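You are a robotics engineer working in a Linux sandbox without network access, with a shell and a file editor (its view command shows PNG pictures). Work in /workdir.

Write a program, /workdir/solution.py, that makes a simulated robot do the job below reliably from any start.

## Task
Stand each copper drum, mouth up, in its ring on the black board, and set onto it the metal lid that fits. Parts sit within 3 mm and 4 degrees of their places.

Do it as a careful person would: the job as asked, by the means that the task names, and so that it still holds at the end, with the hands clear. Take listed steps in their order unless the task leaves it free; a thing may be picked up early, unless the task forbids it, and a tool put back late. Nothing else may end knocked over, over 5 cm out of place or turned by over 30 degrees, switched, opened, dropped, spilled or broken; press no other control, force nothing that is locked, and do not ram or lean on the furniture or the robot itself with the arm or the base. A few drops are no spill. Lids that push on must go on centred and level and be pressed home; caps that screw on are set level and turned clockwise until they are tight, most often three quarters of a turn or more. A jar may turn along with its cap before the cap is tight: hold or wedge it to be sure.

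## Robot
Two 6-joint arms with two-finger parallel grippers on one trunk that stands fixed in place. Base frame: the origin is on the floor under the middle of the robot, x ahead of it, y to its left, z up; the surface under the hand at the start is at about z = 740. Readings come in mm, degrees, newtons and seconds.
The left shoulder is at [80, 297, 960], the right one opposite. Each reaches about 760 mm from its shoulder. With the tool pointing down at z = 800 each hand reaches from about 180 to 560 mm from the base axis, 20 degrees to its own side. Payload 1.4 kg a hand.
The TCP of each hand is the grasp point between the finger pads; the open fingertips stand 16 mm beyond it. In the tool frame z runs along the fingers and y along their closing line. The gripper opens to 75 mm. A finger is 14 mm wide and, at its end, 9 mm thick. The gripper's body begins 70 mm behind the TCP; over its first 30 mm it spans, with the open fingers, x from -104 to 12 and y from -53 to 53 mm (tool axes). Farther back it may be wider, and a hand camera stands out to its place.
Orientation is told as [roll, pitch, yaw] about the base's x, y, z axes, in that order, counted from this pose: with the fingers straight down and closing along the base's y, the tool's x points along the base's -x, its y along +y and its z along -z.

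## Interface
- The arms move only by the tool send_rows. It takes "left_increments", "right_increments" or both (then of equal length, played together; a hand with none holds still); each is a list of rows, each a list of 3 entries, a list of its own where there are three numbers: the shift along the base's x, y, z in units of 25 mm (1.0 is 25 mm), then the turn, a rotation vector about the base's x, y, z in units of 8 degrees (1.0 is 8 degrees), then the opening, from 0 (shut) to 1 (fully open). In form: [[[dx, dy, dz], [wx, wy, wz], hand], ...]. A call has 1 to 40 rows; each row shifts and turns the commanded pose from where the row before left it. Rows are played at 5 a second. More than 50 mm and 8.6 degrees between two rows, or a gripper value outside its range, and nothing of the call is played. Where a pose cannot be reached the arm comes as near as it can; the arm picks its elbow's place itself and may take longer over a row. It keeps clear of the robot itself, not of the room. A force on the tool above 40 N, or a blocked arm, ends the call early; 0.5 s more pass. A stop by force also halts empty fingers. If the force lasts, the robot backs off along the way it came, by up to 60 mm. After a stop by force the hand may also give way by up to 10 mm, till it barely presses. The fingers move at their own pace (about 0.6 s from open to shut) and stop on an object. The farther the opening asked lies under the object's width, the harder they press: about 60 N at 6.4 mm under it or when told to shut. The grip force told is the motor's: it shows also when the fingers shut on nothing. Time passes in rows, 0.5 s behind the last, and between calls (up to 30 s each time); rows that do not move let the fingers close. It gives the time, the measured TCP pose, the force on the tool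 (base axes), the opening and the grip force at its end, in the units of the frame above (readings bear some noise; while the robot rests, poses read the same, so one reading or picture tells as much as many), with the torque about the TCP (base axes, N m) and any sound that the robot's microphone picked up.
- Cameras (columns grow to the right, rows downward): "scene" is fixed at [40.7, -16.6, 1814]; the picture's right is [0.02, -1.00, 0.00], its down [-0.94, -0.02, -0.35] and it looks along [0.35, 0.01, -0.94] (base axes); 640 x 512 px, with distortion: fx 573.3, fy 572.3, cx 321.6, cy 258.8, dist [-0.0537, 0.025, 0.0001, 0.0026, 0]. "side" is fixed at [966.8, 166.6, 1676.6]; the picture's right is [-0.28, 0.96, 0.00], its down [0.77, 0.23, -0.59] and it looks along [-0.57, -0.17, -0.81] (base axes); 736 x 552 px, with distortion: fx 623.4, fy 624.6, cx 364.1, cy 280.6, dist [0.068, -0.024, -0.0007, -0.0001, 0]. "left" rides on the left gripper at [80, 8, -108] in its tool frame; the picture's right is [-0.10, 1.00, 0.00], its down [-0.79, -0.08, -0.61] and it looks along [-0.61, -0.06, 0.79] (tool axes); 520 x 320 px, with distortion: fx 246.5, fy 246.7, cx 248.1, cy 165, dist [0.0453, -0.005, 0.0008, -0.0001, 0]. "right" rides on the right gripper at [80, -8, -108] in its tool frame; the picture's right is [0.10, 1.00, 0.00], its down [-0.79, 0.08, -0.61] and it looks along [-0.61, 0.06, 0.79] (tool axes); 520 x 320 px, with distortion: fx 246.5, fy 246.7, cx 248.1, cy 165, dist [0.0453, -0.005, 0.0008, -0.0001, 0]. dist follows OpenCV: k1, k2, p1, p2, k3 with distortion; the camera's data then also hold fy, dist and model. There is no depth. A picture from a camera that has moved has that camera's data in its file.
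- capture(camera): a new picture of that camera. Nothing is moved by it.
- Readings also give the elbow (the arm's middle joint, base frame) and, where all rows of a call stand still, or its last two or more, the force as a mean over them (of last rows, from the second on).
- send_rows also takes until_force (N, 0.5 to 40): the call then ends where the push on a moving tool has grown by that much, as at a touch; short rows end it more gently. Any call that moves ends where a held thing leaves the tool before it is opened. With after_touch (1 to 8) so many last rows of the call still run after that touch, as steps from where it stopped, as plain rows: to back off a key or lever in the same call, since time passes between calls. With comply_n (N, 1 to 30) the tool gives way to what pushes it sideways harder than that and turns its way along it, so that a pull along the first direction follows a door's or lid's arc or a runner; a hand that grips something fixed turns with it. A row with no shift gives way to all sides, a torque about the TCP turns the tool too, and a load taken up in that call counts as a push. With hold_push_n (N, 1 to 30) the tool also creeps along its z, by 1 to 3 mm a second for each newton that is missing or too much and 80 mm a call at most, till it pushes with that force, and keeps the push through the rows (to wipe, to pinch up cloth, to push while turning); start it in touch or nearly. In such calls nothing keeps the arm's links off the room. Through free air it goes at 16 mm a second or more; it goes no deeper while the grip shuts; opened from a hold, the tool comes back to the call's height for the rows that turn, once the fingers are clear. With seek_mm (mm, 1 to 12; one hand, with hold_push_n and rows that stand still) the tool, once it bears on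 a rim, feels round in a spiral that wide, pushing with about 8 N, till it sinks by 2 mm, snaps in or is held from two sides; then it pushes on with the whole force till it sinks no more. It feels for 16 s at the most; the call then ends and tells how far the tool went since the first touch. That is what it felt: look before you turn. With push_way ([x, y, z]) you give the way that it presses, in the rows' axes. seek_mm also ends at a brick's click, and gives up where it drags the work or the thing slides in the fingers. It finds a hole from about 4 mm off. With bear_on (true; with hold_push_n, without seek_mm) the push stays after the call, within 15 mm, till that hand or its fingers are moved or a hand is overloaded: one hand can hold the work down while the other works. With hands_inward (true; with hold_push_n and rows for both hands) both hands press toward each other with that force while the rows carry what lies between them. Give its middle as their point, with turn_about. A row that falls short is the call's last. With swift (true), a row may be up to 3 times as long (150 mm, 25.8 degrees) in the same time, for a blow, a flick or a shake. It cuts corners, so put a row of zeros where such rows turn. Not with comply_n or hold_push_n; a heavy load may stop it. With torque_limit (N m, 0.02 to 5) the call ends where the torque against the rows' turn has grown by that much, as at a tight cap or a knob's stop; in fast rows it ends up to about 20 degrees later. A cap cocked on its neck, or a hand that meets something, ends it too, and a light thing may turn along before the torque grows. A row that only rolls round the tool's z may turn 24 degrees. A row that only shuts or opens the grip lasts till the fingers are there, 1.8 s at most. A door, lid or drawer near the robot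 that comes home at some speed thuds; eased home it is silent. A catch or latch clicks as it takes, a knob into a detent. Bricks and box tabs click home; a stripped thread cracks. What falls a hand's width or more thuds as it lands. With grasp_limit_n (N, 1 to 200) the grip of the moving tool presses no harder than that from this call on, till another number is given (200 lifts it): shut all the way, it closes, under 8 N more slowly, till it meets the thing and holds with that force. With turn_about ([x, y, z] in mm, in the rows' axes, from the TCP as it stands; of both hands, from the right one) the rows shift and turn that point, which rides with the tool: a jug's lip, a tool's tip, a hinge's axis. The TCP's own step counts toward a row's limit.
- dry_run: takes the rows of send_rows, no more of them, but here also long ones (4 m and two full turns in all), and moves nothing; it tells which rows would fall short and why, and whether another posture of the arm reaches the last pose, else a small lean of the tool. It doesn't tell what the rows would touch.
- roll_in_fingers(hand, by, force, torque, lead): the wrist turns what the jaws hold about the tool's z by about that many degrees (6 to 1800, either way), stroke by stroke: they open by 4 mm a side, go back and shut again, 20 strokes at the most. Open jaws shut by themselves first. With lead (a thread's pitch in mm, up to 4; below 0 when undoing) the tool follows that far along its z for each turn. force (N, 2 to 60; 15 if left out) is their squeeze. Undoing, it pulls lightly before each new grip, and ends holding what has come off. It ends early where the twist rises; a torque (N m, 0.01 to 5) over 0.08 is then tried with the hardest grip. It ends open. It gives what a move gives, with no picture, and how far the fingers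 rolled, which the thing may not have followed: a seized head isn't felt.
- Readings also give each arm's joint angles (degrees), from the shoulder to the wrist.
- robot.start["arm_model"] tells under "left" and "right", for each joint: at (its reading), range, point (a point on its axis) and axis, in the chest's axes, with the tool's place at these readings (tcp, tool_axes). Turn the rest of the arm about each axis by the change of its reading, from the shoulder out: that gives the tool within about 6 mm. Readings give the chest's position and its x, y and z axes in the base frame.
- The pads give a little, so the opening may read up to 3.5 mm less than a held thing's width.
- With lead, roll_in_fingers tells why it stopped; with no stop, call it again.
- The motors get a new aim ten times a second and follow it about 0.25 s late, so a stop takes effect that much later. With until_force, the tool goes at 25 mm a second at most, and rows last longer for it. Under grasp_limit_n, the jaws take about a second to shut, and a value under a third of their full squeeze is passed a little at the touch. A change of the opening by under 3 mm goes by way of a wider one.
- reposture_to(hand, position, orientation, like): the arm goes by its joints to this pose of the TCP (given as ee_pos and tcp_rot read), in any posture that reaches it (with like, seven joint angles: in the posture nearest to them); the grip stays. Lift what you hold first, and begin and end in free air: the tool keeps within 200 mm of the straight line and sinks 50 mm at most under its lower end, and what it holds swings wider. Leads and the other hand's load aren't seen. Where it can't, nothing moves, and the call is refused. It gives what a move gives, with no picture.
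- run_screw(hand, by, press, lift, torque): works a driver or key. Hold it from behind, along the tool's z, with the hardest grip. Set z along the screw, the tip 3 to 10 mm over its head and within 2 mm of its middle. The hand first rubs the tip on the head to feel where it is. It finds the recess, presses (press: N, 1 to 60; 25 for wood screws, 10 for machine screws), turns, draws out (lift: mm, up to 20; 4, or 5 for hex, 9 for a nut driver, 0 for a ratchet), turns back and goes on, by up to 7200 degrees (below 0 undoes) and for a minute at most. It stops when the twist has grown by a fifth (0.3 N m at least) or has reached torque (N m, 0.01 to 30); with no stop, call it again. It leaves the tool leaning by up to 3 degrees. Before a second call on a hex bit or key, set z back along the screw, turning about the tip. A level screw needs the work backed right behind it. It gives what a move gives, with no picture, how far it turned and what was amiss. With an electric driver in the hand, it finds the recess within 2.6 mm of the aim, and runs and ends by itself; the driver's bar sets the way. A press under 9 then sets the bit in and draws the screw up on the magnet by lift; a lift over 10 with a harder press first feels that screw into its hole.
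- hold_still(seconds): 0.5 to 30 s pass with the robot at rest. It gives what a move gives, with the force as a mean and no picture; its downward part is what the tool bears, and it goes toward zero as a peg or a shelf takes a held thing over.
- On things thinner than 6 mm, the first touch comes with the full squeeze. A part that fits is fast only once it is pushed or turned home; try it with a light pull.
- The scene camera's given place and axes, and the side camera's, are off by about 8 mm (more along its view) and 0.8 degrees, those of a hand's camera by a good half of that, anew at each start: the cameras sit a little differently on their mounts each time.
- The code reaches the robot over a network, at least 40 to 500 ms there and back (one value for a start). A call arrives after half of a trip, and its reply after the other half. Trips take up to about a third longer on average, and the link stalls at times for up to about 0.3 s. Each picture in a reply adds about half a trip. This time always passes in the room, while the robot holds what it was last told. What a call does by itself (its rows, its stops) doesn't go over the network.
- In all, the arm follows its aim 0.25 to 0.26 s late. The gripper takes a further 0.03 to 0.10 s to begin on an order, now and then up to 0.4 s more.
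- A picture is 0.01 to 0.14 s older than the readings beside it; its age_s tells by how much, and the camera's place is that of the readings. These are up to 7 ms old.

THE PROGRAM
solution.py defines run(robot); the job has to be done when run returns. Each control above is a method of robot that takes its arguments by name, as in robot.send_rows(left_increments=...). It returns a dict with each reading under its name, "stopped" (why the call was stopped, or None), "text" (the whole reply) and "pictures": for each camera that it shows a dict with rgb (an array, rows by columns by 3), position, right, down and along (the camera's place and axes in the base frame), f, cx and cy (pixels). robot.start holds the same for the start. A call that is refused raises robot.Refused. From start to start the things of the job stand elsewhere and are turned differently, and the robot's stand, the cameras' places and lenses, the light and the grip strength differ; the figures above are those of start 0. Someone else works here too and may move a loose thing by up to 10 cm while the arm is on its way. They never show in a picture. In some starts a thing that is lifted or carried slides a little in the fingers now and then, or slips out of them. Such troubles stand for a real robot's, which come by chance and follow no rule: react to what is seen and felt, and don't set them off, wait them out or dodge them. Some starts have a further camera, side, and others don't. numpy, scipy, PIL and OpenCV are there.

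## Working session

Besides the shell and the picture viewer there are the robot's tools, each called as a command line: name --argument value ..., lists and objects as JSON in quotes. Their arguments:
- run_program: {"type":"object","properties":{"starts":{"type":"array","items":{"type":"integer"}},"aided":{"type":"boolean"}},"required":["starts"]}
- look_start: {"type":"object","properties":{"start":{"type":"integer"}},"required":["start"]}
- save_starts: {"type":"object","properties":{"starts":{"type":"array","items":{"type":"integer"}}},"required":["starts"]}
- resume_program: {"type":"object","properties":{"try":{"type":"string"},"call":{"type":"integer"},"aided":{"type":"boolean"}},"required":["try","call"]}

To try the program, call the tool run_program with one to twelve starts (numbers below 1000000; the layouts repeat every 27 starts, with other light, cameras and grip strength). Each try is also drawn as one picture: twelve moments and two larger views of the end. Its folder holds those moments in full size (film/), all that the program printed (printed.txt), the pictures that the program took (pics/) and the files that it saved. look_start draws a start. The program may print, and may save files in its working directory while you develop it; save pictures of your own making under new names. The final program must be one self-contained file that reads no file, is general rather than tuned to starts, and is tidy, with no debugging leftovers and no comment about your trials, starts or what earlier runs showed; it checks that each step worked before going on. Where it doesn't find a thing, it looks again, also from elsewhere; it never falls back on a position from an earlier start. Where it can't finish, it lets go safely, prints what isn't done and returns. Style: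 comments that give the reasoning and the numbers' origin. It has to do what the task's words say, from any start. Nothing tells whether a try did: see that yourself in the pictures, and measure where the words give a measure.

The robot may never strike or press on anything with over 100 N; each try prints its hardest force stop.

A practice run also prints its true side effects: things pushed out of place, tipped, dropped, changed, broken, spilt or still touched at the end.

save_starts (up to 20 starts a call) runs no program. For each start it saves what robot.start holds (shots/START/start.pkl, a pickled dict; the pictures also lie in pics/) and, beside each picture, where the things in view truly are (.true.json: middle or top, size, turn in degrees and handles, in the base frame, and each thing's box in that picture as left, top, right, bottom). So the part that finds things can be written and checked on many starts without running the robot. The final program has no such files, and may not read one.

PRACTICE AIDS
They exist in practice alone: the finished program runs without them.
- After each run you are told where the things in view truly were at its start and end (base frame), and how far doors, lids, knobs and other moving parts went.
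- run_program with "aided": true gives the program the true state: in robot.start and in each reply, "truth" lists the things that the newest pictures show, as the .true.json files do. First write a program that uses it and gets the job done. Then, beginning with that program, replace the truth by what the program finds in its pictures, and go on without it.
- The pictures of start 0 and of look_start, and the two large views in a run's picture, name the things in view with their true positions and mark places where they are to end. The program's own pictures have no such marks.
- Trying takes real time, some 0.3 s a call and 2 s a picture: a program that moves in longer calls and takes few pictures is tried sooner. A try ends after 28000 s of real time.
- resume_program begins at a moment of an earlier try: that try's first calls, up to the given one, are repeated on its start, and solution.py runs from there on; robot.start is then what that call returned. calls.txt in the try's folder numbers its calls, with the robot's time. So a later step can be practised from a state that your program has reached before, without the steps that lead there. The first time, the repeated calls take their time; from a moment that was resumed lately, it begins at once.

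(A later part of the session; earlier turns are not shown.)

```bash
cd /workdir && ls dev runs && cat dev/replay.py dev/ov.py dev/plays.py dev/v0.py dev/t1.py && ls runs/008_start0 && cat runs/008_start0/printed.txt | head -250
```

```text
dev:
V.pkl
V2.pkl
cal.py
cal2.py
cal3.py
chk.py
exp1.py
fing.py
fing2.py
hook.py
kin.py
kin2.py
mont.py
ov.py
plays.py
replay.py
sol.py
t1.py
v0.py

runs:
003_start0
004_start5
005_start5
006_start0
007_start5
008_start0
008_start5
009_start0
"""python3 dev/replay.py RUN [solution-file] : replays the logged replies; every View.fit result is kept in FITS."""
import sys, pickle, glob, os, numpy as np, cv2, re
class Done(BaseException): pass
class Replay:
    class Refused(Exception): pass
    def __init__(s, run):
        s.log = pickle.load(open(run + '/log.pkl', 'rb')); s.i = 0
        s.files = [f for f in sorted(glob.glob(run + '/pics/*.png'), key=lambda f: int(os.path.basename(f).split('_')[0])) if not os.path.basename(f).startswith('000')]
        s.p = 0; s.start = s.log[0][2]
        for c, p in s.start['pictures'].items(): p['rgb'] = cv2.imread(f'{run}/pics/000_{c}.png')[..., ::-1]
    def __getattr__(s, k):
        def f(**kw):
            s.i += 1
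            if s.i >= len(s.log) or s.log[s.i][0] != k: raise Done(f'call {s.i}: {k}')
            o = dict(s.log[s.i][2]); o['pictures'] = {c: dict(p) for c, p in o['pictures'].items()}
            for c, p in o['pictures'].items():
                assert s.files[s.p].endswith(c + '.png'), (s.files[s.p], c)
                p['rgb'] = cv2.imread(s.files[s.p])[..., ::-1]; p['file'] = s.files[s.p]; s.p += 1
            return o
        return f
def harvest(run, quiet=True):
    """Re-run the run's own solution; returns its module dict and a list of fits (picture, placement, tint, free, edges, pose, tubes, match, caller)."""
    import runpy, io, contextlib, inspect
    g = {'__name__': 'sol_replay'}; import types
    mod = types.ModuleType('sol_replay'); sys.modules['sol_replay'] = mod
    exec(compile(open(run + '/solution.py').read(), 'solution.py', 'exec'), mod.__dict__)
    V = mod.View; fits = []; init, fit = V.__init__, V.fit
    def i2(self, picture, *a, **k): init(self, picture, *a, **k); self.picture = picture
    def f2(self, edges, start, expected, slack, tubes=(), *a, **k):
        m = fit(self, edges, start, expected, slack, tubes, *a, **k)
        st = [f.function for f in inspect.stack(0)[1:7]]
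        part = next((f.frame.f_locals['part'] for f in inspect.stack(0)[1:7] if 'part' in f.frame.f_locals), None)
        fits.append(dict(file=self.picture.get('file'), cam={k: v for k, v in self.picture.items() if k != 'rgb'}, placement=self.placement, tint=self.tint, free=np.packbits(self.free), pose=m.pose, start=start, score=m.score, share=m.share, count=m.count,
                         tubes=[(t.frame, t.inner, t.outer, t.foot, t.top) for t in tubes], stack=st, name=part.name if part is not None and edges is part.edges else 'board', call=mod._REC.n))
        return m
    V.__init__, V.fit = i2, f2
    with contextlib.redirect_stdout(io.StringIO() if quiet else sys.stdout):
        try: mod.run(Replay(run))
        except Done as e: print('done', e, file=sys.stderr)
        except Exception as e: print('exc', repr(e), file=sys.stderr)
    best = {}
    for f in fits:
        k = (f['file'], f['name'])
        if k not in best or f['score'] > best[k]['score']: best[k] = f
    out = list(best.values()); pickle.dump(out, open(run + '/fits.pkl', 'wb'))
    return out
if __name__ == '__main__':
    for r in sys.argv[1:]: print(r, len(harvest(r)))
import sys, pickle, os; sys.path.insert(0, '/workdir/dev')
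from sol import *
import replay
def fits(run):
    return pickle.load(open(run + '/fits.pkl', 'rb')) if os.path.exists(run + '/fits.pkl') else replay.harvest(run)
def view_of(f):
    rgb = cv2.imread(f['file'])[..., ::-1]; v = View({**f['cam'], 'rgb': rgb}, f['placement'], f['tint'])
    v.free = np.unpackbits(f['free'])[:rgb.shape[0] * rgb.shape[1]].reshape(rgb.shape[:2]); return v
def edges_of(f):
    if f['name'] == 'board': return board_edges()
    s, k = f['name'].split(); return Part(k, SIZES.index(s)).edges
def draw(f, frame=None, S=3, v=None, e=None):
    v = v or view_of(f); e = e or edges_of(f); frame = f['pose'] if frame is None else frame
    e = e[v.showing(e, frame, [Tube(*t) for t in f['tubes']])]
    img = cv2.resize(cv2.imread(f['file']), None, fx=S, fy=S, interpolation=cv2.INTER_CUBIC)
    P = v.project(carry_points(frame, e.point))
    if not len(P): return img
    found, n, clear = v.trace(e, frame, 2); ok = clear & (np.abs(((P - found) * n).sum(1)) < .9)
    for p, o, c in zip(P, ok, clear):
        cv2.circle(img, tuple(np.rint((p + .5) * S * 4 - 2).astype(int)), 6, (0, 255, 0) if o else (0, 255, 255) if c else (0, 0, 255), -1, cv2.LINE_AA, 2)
    lo = np.maximum((P.min(0) - 22) * S, 0).astype(int); hi = ((P.max(0) + 22) * S).astype(int)
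    img = img[lo[1]:hi[1], lo[0]:hi[0]].copy()
    cv2.putText(img, f"{f['call']} {f['name']} {f['score']:.2f}", (3, 14), 0, .5, (255, 255, 0), 1)
    return img
def sheet(imgs, path, cols=3, w=520, h=440):
    cells = []
    for im in imgs:
        k = min(w / im.shape[1], h / im.shape[0]); im = cv2.resize(im, None, fx=k, fy=k, interpolation=cv2.INTER_AREA)
        c = np.zeros((h, w, 3), np.uint8); c[:im.shape[0], :im.shape[1]] = im[:h, :w]; cells.append(c)
    while len(cells) % cols: cells.append(np.zeros((h, w, 3), np.uint8))
    cv2.imwrite(path, np.vstack([np.hstack(cells[i:i + cols]) for i in range(0, len(cells), cols)]))
if __name__ == '__main__':
    F = fits(sys.argv[1]); want = sys.argv[2:]
    sel = [f for w in want for f in F if f['call'] == int(w.split(':')[0]) and (':' not in w or w.split(':')[1] in f['name'])]
    sheet([draw(f) for f in sel], '/tmp/m.png', cols=3 if len(sel) > 4 else 2, w=520 if len(sel) > 4 else 700, h=440 if len(sel) > 4 else 520)
import pickle, sys, numpy as np
np.set_printoptions(suppress=True, linewidth=220, precision=2, formatter={'float': lambda x: f"{x:6.2f}"})
P = pickle.load(open(sys.argv[1] + '/plays.pkl', 'rb'))
for side, n, j0, a0, aims, j1, w, *rest in P:
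    if len(sys.argv) > 2 and side[0] != sys.argv[2]: continue
    print(side[0], f"{n:3d}", 'q', np.round(j1).astype(int), 'dq', j1 - j0, 'aim-q', aims[-1] - j1, f"{w:.0f}")
import numpy as np,cv2,pickle,json,glob
from scipy.spatial.transform import Rotation as Rot
from scipy.ndimage import map_coordinates,gaussian_filter1d
from scipy.optimize import least_squares
class Cam:
    def __init__(s,p):
        s.rgb=p['rgb'];s.t=np.array(p['position'],float)
        M=np.array([p['right'],p['down'],p['along']]).T;u,_,v=np.linalg.svd(M);s.R=u@v
        s.f=np.array([p['f'],p.get('fy',p['f'])]);s.c=np.array([p['cx'],p['cy']]);s.d=np.array(p.get('dist',np.zeros(5)))
    def proj(s,P,e=None):
        R,t=s.R,s.t
        if e is not None: R=Rot.from_rotvec(e[3:6],degrees=True).as_matrix()@R;t=t+e[:3]
        q=(P-t)@R;z=np.maximum(q[...,2],1);x=q[...,0]/z;y=q[...,1]/z;r=x*x+y*y
        k1,k2,p1,p2,k3=s.d;r=np.minimum(r,3);g=1+r*(k1+r*(k2+r*k3))
        return np.stack([x*g+2*p1*x*y+p2*(r+2*x*x),y*g+p1*(r+2*y*y)+2*p2*x*y],-1)*s.f+s.c
def rect(c,z,x0,x1,y0,y1,res=1,e=None):
    X,Y=np.meshgrid(np.arange(x1,x0,-res),np.arange(y1,y0,-res),indexing='ij')
    uv=c.proj(np.stack([X,Y,X*0+z],-1).astype(float),e).astype(np.float32)
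    return cv2.remap(c.rgb,uv[...,0],uv[...,1],cv2.INTER_CUBIC)
def loadpic(f):
    p=json.load(open(f[:-4]+'.json'));p['rgb']=cv2.imread(f)[:,:,::-1].copy();return p
def start(i): return pickle.load(open(f'/workdir/shots/{i}/start.pkl','rb'))
def truth(i):
    th={}
    for f in glob.glob(f'/workdir/shots/{i}/pics/*.true.json'):
        for t in json.load(open(f))['things']: th[t['name']]=t
    return th
import sys;sys.path.insert(0,'/workdir/dev')
from sol import *
from v0 import start,truth
import time
np.set_printoptions(suppress=True,linewidth=200,precision=1)
parts=[Part(k,s) for k in('drum','lid') for s in range(3)];BE=board_edges()
for i in range(int(sys.argv[1]),int(sys.argv[2])):
    s=start(i);th=truth(i)
    for cam in('scene','side'):
        t=time.time();p=s['pictures'][cam];v=View(p,stated_placement(p))
        g=grid(np.arange(240,520,5),np.arange(-420,260,5),span(12,4))
        m=v.find(BE,pose(np.c_[g[:,:2],0*g[:,0]+740],turn(g[:,2:]*UP)),[20,20,12,1,1,5],ring_tubes(np.eye(4))[:0],width=4)
        o=f'{i:2d} {cam:5s} {v.tint[0]:.2f} {v.tint[2]:.2f} B{m[0].pose[:3,3]} {difference(m[0].pose,np.eye(4))[5]:.1f} {m[0].score:.2f} |'
        fr=pose(grid(np.arange(220,780,4),np.arange(-800,560,4),[740]))
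        for q in parts:
            M=v.find(q.edges,fr,[10,10,8,1.5,1.5,1],keep=4);c=np.array(th[f'{SIZES[q.size]} sample {q.kind}']['centre'][:2])
            good=[m.score for m in M if np.linalg.norm(m.pose[:2,3]-c)<35];bad=[m.score for m in M if np.linalg.norm(m.pose[:2,3]-c)>=35]
            o+=f' {max(good+[0]):.2f}/{max(bad+[0]):.2f}'
        print(o,round(time.time()-t,1),flush=True)
calls.txt
film
film.png
fits.pkl
log.pkl
pics
plays.pkl
printed.txt
solution.py
[  7 p  2]       mv l [ 137.4  537.9 1000. ] len 320.54 err [-1.2 -3.3 -4.5 -0.9  0.2 -0.1] F [0.3, -1.0, -0.1]
[  8 p  2]       mv r [ 137.3 -537.7 1000. ] len 230.67 err [ 0.6  0.6  2.9 -0.2  0.  -0. ] F [-0.1, 0.6, -2.4]
[ 11 p  4]       mv l [ 317.4   93.3 1010. ] len 477.22 err [-2.   0.1 -0.6 -0.1  0.6  0.3] F [-3.6, 3.8, -2.9]
[ 13 p  5]       mv l [313.   -9.8 965. ] len 112.42 err [-1.2  0.6 -0.2  0.3 -0.1 -0.4] F [-4.6, 4.9, -2.1]
[ 15 p  6]       mv l [271.8   0.2 930. ] len 53.91 err [ 0.3 -0.8  1.8 -0.1  0.1  0.2] F [0.7, -0.4, 0.8]
[ 17 p  7]       mv l [354.6 -13.3 905. ] len 87.64 err [-0.6  0.4  0.9 -0.3 -0.1 -0.5] F [-5.2, 3.1, -1.1]
[ 19 p  8]       mv l [ 137.4  537.9 1000. ] len 599.24 err [ 1.  -1.1  1.4  0.1  0.7  0.1] F [2.5, 2.8, 1.1]
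[ 19 p  8] left mount [-5.9 -6.6  6.7] 1.0 [1.1 1.  0.8]
[ 19 p  8]   board 0.97 312 [-8.6  5.6 -3.1  1.9 -0.2 -0.3]
[ 19 p  8]   board 0.96 335 [-8.9  0.8 -0.   1.4 -0.3 -0.4]
[ 19 p  8]   board 0.95 239 [-5.1 -0.6  1.7  1.3 -0.9 -0.1]
[ 19 p  8]   board 0.93 224 [-7.9  0.6 -0.2  1.4 -0.4 -0. ]
[ 20 p  8]       mv r [ 327.4 -106.5 1010. ] len 470.51 err [-0.5  3.4 -3.2  0.3  0.5 -0.1] F [-3.6, -3.4, -2.3]
[ 22 p  9]       mv r [317.4 -15.3 965. ] len 97.73 err [-0.1 -2.9 -1.  -0.4 -0.2  0.2] F [-4.5, -5.0, -2.6]
[ 24 p 10]       mv r [272.3 -29.5 930. ] len 57.55 err [-0.5 -0.9 -0.5 -0.   0.2 -0.2] F [3.4, 3.9, 1.2]
[ 26 p 11]       mv r [358.3 -13.1 905. ] len 91.54 err [ 1.1 -1.4 -0.3  0.1 -0.1  0.4] F [-4.6, -2.7, -1.2]
[ 28 p 12]       mv r [ 137.3 -537.7 1000. ] len 576.3 err [-0.7  1.8 -0.3  0.5 -0.  -0. ] F [2.7, -3.0, 1.1]
[ 28 p 12] right mount [ 2.   2.2 -3.2] 1.0 [1.1 1.  0.8]
[ 28 p 12]   board 0.96 247 [-5.2  1.8  1.3 -0.1 -2.3  5.3]
[ 28 p 12]   board 0.95 333 [-3.6  7.4  2.4  0.9 -2.3  5.4]
[ 28 p 12]   board 0.95 271 [ 1.  12.4  7.4  0.2 -3.2  5. ]
[ 28 p 12]   board 0.95 180 [-3.9  1.   1.1  0.5 -2.5  5. ]
[ 28 p 12] calibrated [336.4 -21.2  -0.5  -0.2  -0.5   1.   -1.1  -1.4  -0.4  -1.7  -0.1   0.9   1.2  -1.2   4.1] [0.7 0.6 0.4 0.5 0.5 0.4] {'scene': np.float64(0.94), 'side': np.float64(0.87)}
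[ 30 p 14]   found large drum 0.94 [504.2  32.8 741.7]
[ 30 p 14]   found small lid 0.94 [ 492.8 -109.1  740. ]
[ 30 p 14]   found medium lid 0.94 [ 435.2 -395.7  741.8]
[ 30 p 14]   found large lid 0.94 [ 566.8 -289.6  739.9]
[ 30 p 14]   found medium drum 0.91 [527.7 262.1 742.1]
[ 30 p 14]   found small drum 0.91 [367.2 344.5 737.9]
[ 30 p 14] PLAN small drum left [367.2 344.5 740. ] [ -8.5 -44.5  48. ] lean 0 10.0 -10.0 0.1 None
[ 31 p 14]       mv l [366.6 299.2 905. ] len 340.24 err [ 0.   0.5 -3.6 -0.2  0.7  0.5] F [0.4, 0.6, 2.4]
[ 32 p 14]       mv l [366.6 299.2 848. ] len 53.35 err [-1.9 -0.5  0.1 -0.1  0.6 -0.4] F [-0.6, 0.3, 2.1]
[ 33 p 15]   see small drum 0.88 0.96 134 [-3.4  1.  -3.5  0.7  0.4  0. ]
[ 33 p 15]   miss [ -0.2  -0.  -64. ]
[ 34 p 15]       mv l [363.8 299.3 812. ] len 36.04 err [-1.3 -1.  -1.4 -0.1 -0.   0. ] F [0.0, 0.3, 1.4]
[ 35 p 15]       mv l [363.8 299.3 812. ] len 2.17 err [ 3.2  1.   1.4 -0.1 -0.2  0.1] F [-4.0, -0.6, -1.2]
[ 36 p 15]       mv l [363.8 299.3 812. ] len 3.6 err [ 0.9 -0.5  0.4 -0.1 -0.1  0.1] F [3.4, 0.1, -1.5]
[ 37 p 16]   see small drum 0.8 0.87 128 [ 1.1  0.4  0.6  0.1 -0.1 -0. ]
[ 37 p 16]   miss [  0.2  -0.7 -28. ]
[ 38 p 16]       mv l [364.6 299.9 784.5] len 27.97 err [-0.5  0.7  0.5 -0.1  0.  -0.1] F [-0.1, -0.4, 1.9]
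[ 39 p 17]   see small drum 0.7 0.81 128 [-1.1  0.2  1.2  0.5  0.3  0. ]
[ 39 p 17]   miss [-0.6  0.5  0.3]
[ 40 p 17]   shut 4.9
[ 41 p 17] STOPPED stopped in row 6 (left hand): the held thing left the tool; the commanded pose is now the measured one
Taking stock again: the left arm was stopped: stopped in row 6 (left hand): the held thing left the tool; the commanded pose is now the measured one.
[ 45 p 17]       mv l [368.3 299.7 857.5] len 40.0 err [ 2.4 -0.4 -1.3 -0.  -0.5 -0.1] F [-3.9, 0.3, -2.9]
[ 46 p 17]       mv l [370.7 299.3 905. ] len 48.81 err [ 1.   0.1  0.3 -0.   0.1 -0. ] F [-0.5, 1.0, -2.0]
[ 47 p 17]       mv l [ 137.4  537.9 1000. ] len 347.41 err [ 0.8 -0.3  0.8  0.4  0.1  0.1] F [1.1, 0.1, -1.8]
[ 49 p 19]   confirm small lid 0.94 [ 0.2 -0.  -0.3  0.   0.   0. ]
[ 49 p 19]   confirm medium lid 0.94 [ 0.1 -0.1  1.6 -0.1  0.  -0. ]
[ 49 p 19]   confirm large lid 0.94 [ 0.3 -0.2 -0.7 -0.1  0.1  0. ]
[ 49 p 19]   confirm medium drum 0.91 [ 0.2  0.1  1.9 -0.2  0.1 -0. ]
[ 49 p 19]   confirm large drum 0.94 [-0.3  0.   2.3  0.   0.3 -0. ]
[ 49 p 19]   found small drum 0.92 [366.6 354.5 736.7]
[ 49 p 19] PLAN small drum left [366.6 354.5 740. ] [ -8.5 -44.5  48. ] lean 0 10.0 -10.0 0.1 None
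[ 50 p 19]       mv l [365.9 309.2 905. ] len 336.43 err [ 0.4 -1.6 -2.1 -0.6 -0.1  0.4] F [-0.7, 0.1, 1.5]
[ 51 p 19]       mv l [365.9 309.2 848. ] len 54.97 err [ 0.   0.9  0.1  0.2 -0.3 -0.2] F [0.3, 0.5, 2.1]
[ 52 p 20]   see small drum 0.86 0.94 139 [-3.4  0.6 -3.4  0.8  0.4  0. ]
[ 52 p 20]   miss [ -2.7   1.1 -64.2]
[ 53 p 20]       mv l [363.1 308.8 812. ] len 36.28 err [-0.7 -0.   0.2 -0.4  0.6 -0.3] F [-1.6, 0.4, 1.2]
[ 54 p 21]   see small drum 0.8 0.88 127 [ 0.3 -0.3  0.4  0.1  0.1 -0. ]
[ 54 p 21]   miss [  1.1   0.4 -28. ]
[ 55 p 21]       mv l [363.2 308.8 784.3] len 27.98 err [-0.7 -0.2 -2.5  0.1  0.   0.1] F [-0.9, 0.2, 1.8]
[ 56 p 21]       mv l [363.2 308.8 784.3] len 2.63 err [ 0.9 -0.5 -0.   0.  -0.1 -0.1] F [-0.8, -0.4, -2.8]
[ 57 p 22]   see small drum 0.69 0.79 132 [-0.6 -1.   1.3  0.5  0.1 -0. ]
[ 57 p 22]   miss [-1.5  0.6  0.9]
[ 58 p 22]   shut 4.8
[ 59 p 22]       mv l [365.3 308.8 815.1] len 30.0 err [ 1.2  0.2 -0.6  0.  -0.2  0.1] F [0.4, -0.1, -3.6]
[ 60 p 23]   held 0.77 0.88 116 5.1 [ 4.6 -0.5  0.  -0.2  0.2  0. ] tcp in part [-10.2 -42.5  47.6]
[ 61 p 23]       mv l [366.2 309.  833.7] len 19.17 err [ 0.9  0.1 -0.3 -0.  -0.  -0. ] F [-1.1, 0.3, -4.5]
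[ 62 p 23]       mv l [319.9  63.3 843.6] len 250.48 err [ 0.6 -0.9 -0.3 -0.1  0.  -0. ] F [-3.2, 3.8, -2.4]
[ 63 p 24]   held 0.75 0.86 115 5.1 [-0.7 -0.3  1.  -0.   0.3 -0. ] tcp in part [ -9.9 -42.1  46.4]
[ 63 p 24]   board 0.99 204 [-2.1 -0.3 -0.7  0.3  0.3 -0.1]
[ 63 p 24]   OFFSET [ 1.9 -0.8 48.5] 0.4 
[ 64 p 24]       mv l [318.8  63.  820.3] len 22.82 err [ 2.2 -0.7  3.3 -0.4 -0.4  0.1] F [0.8, 0.2, 0.7]
[ 65 p 24]       mv l [318.8  63.  820.3] len 4.02 err [ 0.6  0.4 -1.  -0.1  0.   0. ] F [-2.7, 3.1, -1.6]
[ 66 p 25]   held 0.8 0.9 116 5.1 [ 0.1  0.  -0.1 -0.1 -0.   0. ] tcp in part [ -9.9 -42.2  46.5]
[ 66 p 25]   board 0.99 186 [-1.6 -0.  -0.8  0.4  0.2 -0.1]
[ 66 p 25]   OFFSET [ 0.5  0.2 24.5] 0.3 
[ 67 p 25]       mv l [319.   63.1 791.5] len 27.75 err [ 1.7 -1.6  3.7 -0.3 -0.   0. ] F [0.1, 0.1, 1.7]
[ 68 p 26]   held 0.82 0.91 116 5.1 [ 0.3  0.2 -0.3 -0.  -0.1 -0. ] tcp in part [-10.1 -42.5  46.8]
[ 68 p 26]   board 1.0 170 [-1.  -0.7 -0.5  0.3  0.1 -0.1]
[ 68 p 26]   OFFSET [ 1.7 -0.9  0.2] 0.2 lowered
[ 71 p 26]       mv l [320.3  62.6 835.6] len 40.0 err [-1.6  1.7  1.2  0.1  0.1  0. ] F [-0.3, 0.3, -2.5]
[ 72 p 27]   board 1.0 200 [-0.4  0.1 -0.5  0.3  0.1 -0. ]
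[ 72 p 27]   INSPECT small drum 0.9 [ 1.9 -1.1 -0.8] 0.3
[ 73 p 27]       mv l [319.4  64.1 905. ] len 68.3 err [-1.5  1.4 -0.7  0.1  0.1 -0. ] F [-0.6, 1.9, -3.3]
[ 74 p 27]       mv l [ 137.4  537.9 1000. ] len 514.61 err [-1.2 -1.9  1.1  0.1  0.5 -0.1] F [-1.4, -1.5, -1.4]
[ 76 p 29]   confirm small lid 0.94 [ 0.1 -0.  -0.1  0.1  0.   0. ]
[ 76 p 29]   confirm medium lid 0.94 [-0.   0.   1.8 -0.1  0.1 -0. ]
[ 76 p 29]   confirm large lid 0.94 [ 0.3  1.   2.9 -0.4  0.1 -0. ]
[ 76 p 29]   confirm small drum 0.87 [ 0.  -0.1  2.3 -0.1  0.1 -0. ]
[ 76 p 29]   confirm medium drum 0.91 [-0.1  0.   2.3 -0.1  0.2 -0. ]
[ 76 p 29]   confirm large drum 0.94 [-0.2  0.   2.1  0.   0.3 -0. ]
[ 76 p 29] PLAN medium drum left [527.7 262.1 740. ] [ -8.5 -51.5  56. ] lean 0 -10.0 -10.0 0.3 None
[ 77 p 29]       mv l [510.4 212.9 905. ] len 503.59 err [ 0.9 -0.7  4.2 -0.5 -0.1 -0. ] F [-5.7, 2.1, -1.0]
[ 78 p 29]       mv l [510.4 212.9 856. ] len 53.19 err [ 0.4 -1.1  3.7  0.2 -0.4 -0.2] F [-10.0, 2.5, -1.0]
[ 79 p 30]   see medium drum 0.86 0.95 151 [-22.3   6.2  -1.2   0.7   0.1  -0. ]
[ 79 p 30]   miss [-23.6  -1.7 -65.6]
[ 80 p 30]       mv l [488.3 218.  822.2] len 44.41 err [-1.2 -1.1 -2.4 -0.2  0.6 -0.2] F [8.0, -0.7, -0.9]
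[ 81 p 30]       mv l [488.3 218.  822.2] len 2.88 err [-0.7  1.9 -2.4  0.1  0.5  0.1] F [2.4, -1.3, -0.6]
[ 82 p 30]       mv l [488.3 218.  822.2] len 3.13 err [-0.5 -0.6 -0.5  0.  -0.1 -0.1] F [6.4, -0.5, 0.1]
[ 83 p 31]   see medium drum 0.06 0.07 149 [-23.3  10.1  -8.9   0.1  -0.3  -0. ]
Taking stock again: the medium drum is no longer where it was.
[ 84 p 31]       mv l [487.9 217.3 905. ] len 83.29 err [-1.   1.1 -2.2  0.1  0.2  0.1] F [-6.3, 1.6, -2.7]
[ 85 p 31]       mv l [ 137.4  537.9 1000. ] len 483.36 err [-0.2  0.1  1.7  0.1  0.2 -0.3] F [1.2, 2.9, 0.9]
[ 87 p 33]   confirm small lid 0.94 [ 0.1  0.  -0.1  0.1  0.1  0. ]
[ 87 p 33]   confirm medium lid 0.94 [-0.   0.1  1.9 -0.1  0.  -0. ]
[ 87 p 33]   confirm large lid 0.94 [ 0.3 -0.1 -0.6 -0.1  0.   0. ]
[ 87 p 33]   confirm small drum 0.85 [-0.6  0.2 -0.8  0.2  0.7  0. ]
[ 87 p 33]   confirm large drum 0.94 [-0.2 -0.   2.  -0.   0.3 -0. ]
[ 87 p 33]   found medium drum 0.88 [466.6 275.  740.3]
[ 87 p 33] PLAN medium drum left [466.6 275.  740. ] [ -8.5 -51.5  56. ] lean 0 0.0 -10.0 0.3 None
[ 88 p 33]       mv l [458.1 223.5 905. ] len 459.59 err [-1.3 -1.3  1.8 -0.2 -0.1  0.2] F [-2.0, 0.9, -0.8]
[ 89 p 33]       mv l [458.1 223.5 856. ] len 50.87 err [-1.8  2.5 -1.   0.3  0.7  0.2] F [-2.8, 0.6, 0.6]
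[ 90 p 34]   see medium drum 0.88 0.96 135 [-0.5  3.4 -2.2  0.6  0.2  0. ]
[ 90 p 34]   miss [  1.5   0.  -61.5]
[ 91 p 34]       mv l [457.9 226.  821.3] len 33.51 err [-0.3 -0.4  1.2 -0.4  0.1 -0.1] F [-1.1, 0.3, 1.3]
[ 92 p 35]   see medium drum 0.81 0.87 134 [ 0.2 -0.8  0.2  0.1  0.1  0. ]
[ 92 p 35]   miss [  0.3   0.6 -29. ]
[ 93 p 35]       mv l [458.1 225.4 793.4] len 29.0 err [-0.3  1.1 -0.4 -0.1 -0.3 -0.2] F [0.8, -1.2, 1.2]
[ 94 p 36]   see medium drum 0.75 0.84 136 [-1.1 -0.9  1.   0.6  0.4  0. ]
[ 94 p 36]   miss [-0.6  2.6  0.9]
[ 95 p 36]       mv l [457.4 223.9 793.8] len 2.82 err [ 1.6  1.1 -0.6  0.1  0.   0. ] F [-0.7, 0.6, -0.2]
[ 96 p 36]       mv l [457.4 223.9 793.8] len 2.07 err [ 1.5 -1.3  0.9  0.1 -0.2 -0.1] F [5.4, -0.2, -0.6]
[ 97 p 36]       mv l [457.4 223.9 793.8] len 2.18 err [ 1.1  0.7  0.3  0.  -0.1  0. ] F [5.5, -1.1, 0.1]
[ 98 p 37]   see medium drum 0.72 0.81 133 [ 0.1  0.1  0.5 -0.2 -0.1  0. ]
[ 98 p 37]   miss [-1.2  0.3  0.4]
[ 99 p 37]   shut 4.4
[100 p 37]       mv l [458.2 224.6 824.2] len 30.0 err [ 2.5 -0.7 -1.7 -0.4 -0.5  0.1] F [-0.8, -0.3, -5.1]
[101 p 38]   held 0.7 0.81 124 4.3 [ 1.2 -1.1  0.1  0.4  0.3  0. ] tcp in part [ -9.1 -49.6  55.8]
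[102 p 38]       mv l [460.7 223.9 887.8] len 65.29 err [ 0.2  0.2 -2.1 -0.1  0.   0.1] F [-0.9, 0.0, -4.9]
[103 p 38]       mv l [318.8 -68.5 887.8] len 325.23 err [ 1.9 -0.3  0.2 -0.2  0.   0.2] F [-5.4, 7.7, -3.8]
[104 p 38]       mv l [318.8 -68.5 851.8] len 36.26 err [ 2.5 -1.3 -0.1 -0.5 -0.2  0.2] F [0.7, -0.9, -1.4]
[105 p 39]   held 0.8 0.9 123 4.1 [-0.5 -0.4  1.  -0.1 -0.1  0. ] tcp in part [ -8.7 -49.2  54.7]
[105 p 39]   board 0.9 211 [-0.2 -1.   2.  -0.   0.1 -0. ]
[105 p 39]   OFFSET [ 2.4 -0.9 46.5] 0.6 
[106 p 39]       mv l [319.5 -69.2 830.8] len 20.91 err [-0.6 -0.8 -0.2 -0.2 -0.2 -0.1] F [-3.2, 5.8, -1.9]
[107 p 40]   held 0.89 0.98 123 4.1 [-0.1  0.1 -0.  -0.1  0.  -0. ] tcp in part [ -8.6 -49.4  54.7]
[107 p 40]   board 0.91 201 [-0.6 -1.3  2.2  0.1  0.2 -0.1]
[107 p 40]   OFFSET [-0.1 -0.1 23.9] 0.2 
[108 p 40]       mv l [318.9 -69.7 801.9] len 27.0 err [-0.3 -1.1  4.2 -0.3 -0.1  0. ] F [2.9, -0.9, 0.7]
[109 p 41]   held 0.87 0.95 124 4.1 [ 0.1  0.2  0.   0.1 -0.1 -0. ] tcp in part [ -8.7 -49.4  54.8]
[109 p 41]   board 0.93 177 [-0.1 -2.   1.9 -0.1  0.2 -0.1]
[109 p 41]   OFFSET [-0.3 -0.3  1.2] 0.2 lowered
[112 p 41]       mv l [318.9 -70.4 846.2] len 40.0 err [-1.3  1.8  0.5  0.5  0.3 -0.1] F [0.2, 0.2, -2.6]
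[113 p 42]   board 0.87 237 [ 0.  -2.   2.7 -0.2  0.  -0. ]
[113 p 42]   INSPECT medium drum 0.9 [ 0.8 -0.5 -0.3] 0.4
[114 p 42]       mv l [318.1 -68.9 905. ] len 58.24 err [-1.   2.1 -1.   0.1  0.   0. ] F [-4.8, 5.9, -0.8]
[115 p 42]       mv l [ 137.4  537.9 1000. ] len 638.03 err [-1.4 -3.3  1.5  0.3  0.5 -0.1] F [2.7, 3.3, 2.1]
[117 p 44]   confirm small lid 0.94 [ 0.1  0.  -0.   0.   0.   0. ]
[117 p 44]   confirm medium lid 0.94 [ 0.  -0.1  1.7 -0.2  0.  -0. ]
[117 p 44]   confirm large lid 0.94 [ 0.2 -0.1 -0.4 -0.  -0.   0. ]
[117 p 44]   confirm small drum 0.86 [-0.6  0.2 -0.8  0.2  0.7  0. ]
[117 p 44]   confirm medium drum 0.88 [-0.   0.4 -2.   0.3  0.6  0. ]
[117 p 44]   confirm large drum 0.94 [-0.2 -0.   2.2 -0.   0.3 -0. ]
[117 p 44] PLAN large drum right [504.2  32.8 740. ] [ -8.5 -59.5  64. ] lean 0 -40.0 10.0 1.4 None
[118 p 44]       mv r [459.4  -7.3 905. ] len 621.15 err [ 0.3 -2.9 -2.  -0.3  0.2 -0.4] F [-7.3, -4.2, -1.0]
[119 p 44]       mv r [459.4  -7.3 864. ] len 39.08 err [ 0.4 -0.8  0.5  0.5 -0.3 -0.1] F [-5.5, -4.6, -0.3]
[120 p 45]   see large drum 0.89 0.93 143 [ 1.5  0.3  0.6  0.2 -0.2  0. ]
[120 p 45]   miss [  0.3  -1.2 -60.5]
[121 p 45]       mv r [460.6  -7.3 832.3] len 32.53 err [-2.7 -1.4 -6.7 -0.6  0.7  0.1] F [-1.3, -1.5, 0.9]
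[122 p 45]       mv r [460.6  -7.3 832.3] len 7.34 err [-0.7 -1.8 -5.1 -0.2  0.5 -0.1] F [1.3, 1.6, -2.2]
[123 p 45]       mv r [460.6  -7.3 832.3] len 5.44 err [ 0.5 -0.4  2.8  0.3 -0.3  0.2] F [6.2, 3.6, -1.3]
[124 p 45]       mv r [460.6  -7.3 832.3] len 2.9 err [-0.7 -0.3  1.1  0.  -0.1 -0. ] F [-0.9, -1.0, 0.5]
[125 p 46]   see large drum 0.53 0.88 138 [ 0.4 -0.4 -0.1  0.1 -0.1  0. ]
[125 p 46]   miss [  0.9  -0.8 -29.3]
[126 p 46]       mv r [461.   -7.6 804. ] len 29.36 err [-0.4 -0.9 -4.9 -0.3  0.7 -0.3] F [-1.5, -1.1, 1.7]
[127 p 46]       mv r [461.   -7.6 804. ] len 5.01 err [ -2.8  -1.4 -10.   -0.6   0.7   0.1] F [3.1, 2.6, -2.9]
[128 p 46]       mv r [461.   -7.6 804. ] len 10.48 err [ 2.4 -0.2  4.1  0.2 -0.2  0.1] F [7.8, 5.2, -0.7]
[129 p 46]       mv r [461.   -7.6 804. ] len 4.75 err [ 1.   0.2  0.7  0.1 -0.  -0.1] F [6.9, 4.3, 0.1]
[130 p 47]   see large drum 0.6 0.71 133 [-0.4  0.2  1.9 -0.4 -0.  -0. ]
[130 p 47]   miss [-1.   0.6  1.4]
[131 p 47]   shut 4.3
[132 p 47]       mv r [461.8  -7.4 834.7] len 30.0 err [-2.7 -2.5 -4.1 -1.   0.7  0.2] F [-7.9, -5.6, -6.7]
[133 p 48]   held 0.73 0.83 123 4.3 [-0.1 -0.3 -0.4  0.8 -0.  -0. ] tcp in part [ -8.  -58.1  63.4]
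[134 p 48]       mv r [459.1 -10.2 896.9] len 65.59 err [-3.3 -5.4 -6.8 -1.5  1.1  0. ] F [1.2, 1.7, -5.1]
[135 p 48]       mv r [ 337.6 -218.4  896.9] len 234.88 err [ 5.4 -1.3  1.7 -0.3 -1.2 -0.1] F [5.1, 3.0, -3.2]
[136 p 48]       mv r [ 337.6 -218.4  859.4] len 39.6 err [-1.1 -2.3 -3.5 -0.5  0.1 -0.1] F [0.3, 0.4, -2.1]
[137 p 49]   held 0.76 0.85 123 4.1 [-0.3  0.2 -0.4  0.1  0.3 -0. ] tcp in part [ -8.  -58.1  64. ]
[137 p 49]   board 0.86 108 [-5.7 -0.  -1.6 -0.1  0.4 -0.1]
[137 p 49]   OFFSET [ 3.6 -2.5 44.2] 0.5 
[138 p 49]       mv r [ 332.3 -218.4  836.5] len 19.17 err [ 1.3 -1.2 -1.2 -0.4  0.2 -0.3] F [-0.7, -0.5, -1.5]
[139 p 49]       mv r [ 332.3 -218.4  836.5] len 2.11 err [ 2.  -0.8  2.  -0.1 -0.8 -0.2] F [5.2, 0.6, -3.9]
[140 p 49]       mv r [ 332.3 -218.4  836.5] len 2.89 err [ 2.9 -0.1 -1.  -0.3 -0.3 -0.1] F [-2.1, -1.4, -3.5]
[141 p 49]       mv r [ 332.3 -218.4  836.5] len 3.05 err [ 1.5  0.4 -0.3 -0.3 -0.3  0.1] F [7.5, 2.7, -5.0]
[142 p 50]   held 0.63 0.76 123 4.1 [ 0.2 -0.3  0.6 -0.1 -0.2  0. ] tcp in part [ -8.  -58.   63.2]
[142 p 50]   board 0.79 111 [-6.7  1.  -0.9 -0.1  0.3  0.1]
[142 p 50]   OFFSET [ 3.  -1.2 25.3] 0.6 
[143 p 50]       mv r [ 331.8 -217.   836.7] len 2.58 err [ 0.8 -1.3  0.3 -0.3 -0.5  0. ] F [4.8, 1.7, -4.1]
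[144 p 51]   held 0.68 0.79 123 4.1 [-0.1  0.3 -0.4  0.1  0.1 -0. ] tcp in part [ -8.  -58.1  63.7]
[144 p 51]   board 0.77 111 [-7.1  1.1 -1.1 -0.2  0.3  0.2]
[144 p 51]   OFFSET [ 1.6 -1.3 25.7] 0.5 
[145 p 51]       mv r [ 331.2 -217.1  808.2] len 29.0 err [ 1.3 -2.1  3.5 -0.2 -0.5  0.1] F [-1.0, -0.2, 0.4]
[146 p 52]   held 0.75 0.84 107 4.1 [-0.1 -0.2  0.5  0.   0.1  0. ] tcp in part [ -8.  -57.9  63.3]
[146 p 52]   board 0.81 108 [-5.4  0.9 -1.3 -0.1 -0.2  0.1]
[146 p 52]   OFFSET [ 0.4 -2.2  1.3] 0.4 lowered
[149 p 52]       mv r [ 331.9 -219.4  851.9] len 40.0 err [-1.7 -0.9  0.3 -0.2  0.3  0.1] F [0.1, 0.0, -3.3]
[150 p 53]   board 0.78 167 [-5.7 -0.1 -2.3 -0.3  0.3  0. ]
[150 p 53]   INSPECT large drum 0.78 [ 0.4 -0.3 -1. ] 0.3
[151 p 53]       mv r [ 330.7 -220.2  905. ] len 52.8 err [-1.8  1.5  0.4  0.   0.1  0.1] F [0.5, 0.0, -2.7]
[152 p 53]       mv r [ 137.3 -537.7 1000. ] len 383.95 err [ 3.3 -0.1  0.9 -0.2 -0.6  0. ] F [3.4, -3.1, -0.4]
[154 p 55]   confirm small lid 0.94 [-0.   0.   0.2  0.  -0.  -0. ]
[154 p 55]   confirm medium lid 0.94 [ 0.  -0.1  1.6 -0.2  0.1 -0. ]
[154 p 55]   confirm large lid 0.94 [ 0.3 -0.1 -0.6 -0.1 -0.   0. ]
[154 p 55]   confirm small drum 0.87 [-0.1 -0.1  2.1 -0.1  0.2 -0. ]
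[154 p 55]   confirm medium drum 0.89 [-0.   0.5 -2.1  0.3  0.6  0. ]
[154 p 55]   confirm large drum 0.86 [-0.6 -0.8  0.9 -0.3 -0.1  0. ]
[154 p 55] PLAN small lid right [ 492.8 -109.1  740. ] [ 0.  0. 41.] lean 8 20.0 10.0 2.0 None
[155 p 55]       mv r [ 485. -112.  905.] len 556.02 err [-1.3  0.1  2.1 -0.1 -0.1  0.1] F [-10.1, -5.6, -3.2]
[156 p 55]       mv r [ 485.  -112.   840.4] len 66.72 err [-0.8 -0.8  1.5  0.3  0.3 -0.3] F [1.2, -0.1, 3.0]
[157 p 56]   see small lid 0.76 0.91 135 [-0.4 -2.4  0.6 -0.3 -0.1 -0. ]
[157 p 56]   miss [ -0.5   1.3 -61.1]
[158 p 56]       mv r [ 488.7 -112.5  809.3] len 33.12 err [-0.3  0.7  2.2  0.2  0.1  0.1] F [0.7, 0.4, 2.2]
[159 p 56]       mv r [ 488.7 -112.5  809.3] len 2.35 err [-0.7  0.2  0.6  0.1  0.2  0.1] F [-0.5, 0.6, 2.1]
[160 p 57]   see small lid 0.76 0.91 119 [-0.  -0.1  0.3 -0.2 -0.1  0. ]
[160 p 57]   miss [  0.1   0.4 -28.5]
[161 p 57]       mv r [ 492.3 -111.3  781.9] len 28.55 err [-1.3 -0.9 -1.9 -0.3  0.4  0.1] F [-3.9, -1.6, 2.2]
[162 p 57]       mv r [ 492.3 -111.3  781.9] len 2.45 err [ 0.5 -0.3 -2.1  0.3 -0.2 -0.2] F [6.9, 4.6, -1.4]
[163 p 57]       mv r [ 492.3 -111.3  781.9] len 2.22 err [-0.5  0.2 -0.3 -0.1 -0.   0. ] F [-1.1, -0.1, -1.8]
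[164 p 58]   see small lid 0.56 0.78 98 [-0.4  2.   1.3 -0.   0.1 -0. ]
[164 p 58]   miss [ 0.4 -1.2  1.4]
[165 p 58]   shut 30.6
[166 p 58]       mv r [ 491.9 -111.7  812.1] len 30.0 err [-0.6  0.  -1.4 -0.  -0.   0. ] F [7.3, 3.8, -3.7]
[167 p 59]   held 0.7 0.87 107 30.6 [ 0.1 -2.1 -0.1  0.2 -0.5  0. ] tcp in part [ 0.1 -0.3 39.9]
[168 p 59]       mv r [ 491.8 -111.6  872.9] len 61.78 err [-0.4  0.1 -0.9  0.   0.1  0.1] F [-2.1, -1.6, -4.6]
[169 p 59]       mv r [339.4 102.  872.9] len 262.03 err [ 0.4  0.3  3.1  0.3 -0.2  0.1] F [-2.7, -5.6, -1.5]
[170 p 59]       mv r [339.4 102.  867.9] len 8.08 err [-1.9 -1.2 -6.  -0.2  0.2 -0.2] F [1.8, 4.1, 0.2]
[171 p 60]   held 0.82 0.94 107 30.6 [-0.3 -0.2  0.3  0.   0.8 -0. ] tcp in part [-0.1 -0.1 39.6]
[171 p 60]   board 0.92 140 [ 3.6  3.1  3.3  0.5 -0.7 -0.5]
[171 p 60]   OFFSET [-5.9 -3.6 23.2] 2.0 
[172 p 60]       mv r [342.4 104.3 850. ] len 13.44 err [-0.8 -0.3 -0.  -0.   0.3  0. ] F [1.3, 0.9, -1.7]
[173 p 61]   held 0.87 0.97 107 30.6 [ 0.3  0.1 -0.3  0.1 -1.5 -0. ] tcp in part [ 0.6 -0.3 39.9]
[173 p 61]   board 0.95 129 [ 3.7  3.   3.6  0.5 -0.9 -0.4]
[173 p 61]   OFFSET [-0.6 -0.2 10.7] 1.1 
[174 p 61]       mv r [343.  104.2 836.5] len 13.75 err [ 0.1  1.3  0.9  0.1 -0.3  0.1] F [-4.6, -5.4, -0.4]
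[175 p 62]   held 0.81 0.93 107 30.6 [-0.2 -0.   0.3 -0.1  1.1  0. ] tcp in part [-0.  -0.2 39.6]
[175 p 62]   board 0.93 123 [ 4.4  2.4  2.5  0.7 -0.8 -0.5]
[175 p 62]   OFFSET [-0.8  2.1 -0.9] 0.8 lowered
[178 p 62]       mv r [336.8 104.7 878. ] len 40.0 err [-0.7 -2.4 -1.  -0.3  0.1  0.1] F [-0.5, -1.4, -2.8]
[179 p 63]   board 0.97 145 [ 3.9  3.6  3.4  0.5 -0.7 -0.4]
[179 p 63]   INSPECT small lid 0.89 [-0.8  1.9 -1.4] 0.2
[180 p 63]       mv r [336.5 102.4 905. ] len 27.83 err [-1.2  0.1 -3.3 -0.2  0.1  0. ] F [5.0, 7.4, 1.4]
[181 p 63]       mv r [ 137.3 -537.7 1000. ] len 677.26 err [ 0.5 -1.8  0.1  0.2  0.3  0.3] F [1.9, -3.8, 2.7]
[183 p 65]   confirm small lid 0.93 [ 0.8 -0.3  0.9 -0.2  0.3 -0. ]
[183 p 65]   confirm medium lid 0.94 [ 0.  -0.   1.7 -0.2  0.  -0. ]
[183 p 65]   confirm large lid 0.94 [ 0.4  1.   3.  -0.4  0.1 -0. ]
[183 p 65]   confirm medium drum 0.91 [-0.1  0.5 -2.   0.3  0.6  0. ]
[183 p 65]   confirm large drum 0.81 [-0.9 -1.   0.7 -0.3 -0.1  0. ]
[183 p 65] PLAN medium lid right [ 435.2 -395.7  740. ] [ 0.  0. 41.] lean 0 -10.0 10.0 0.3 None
```

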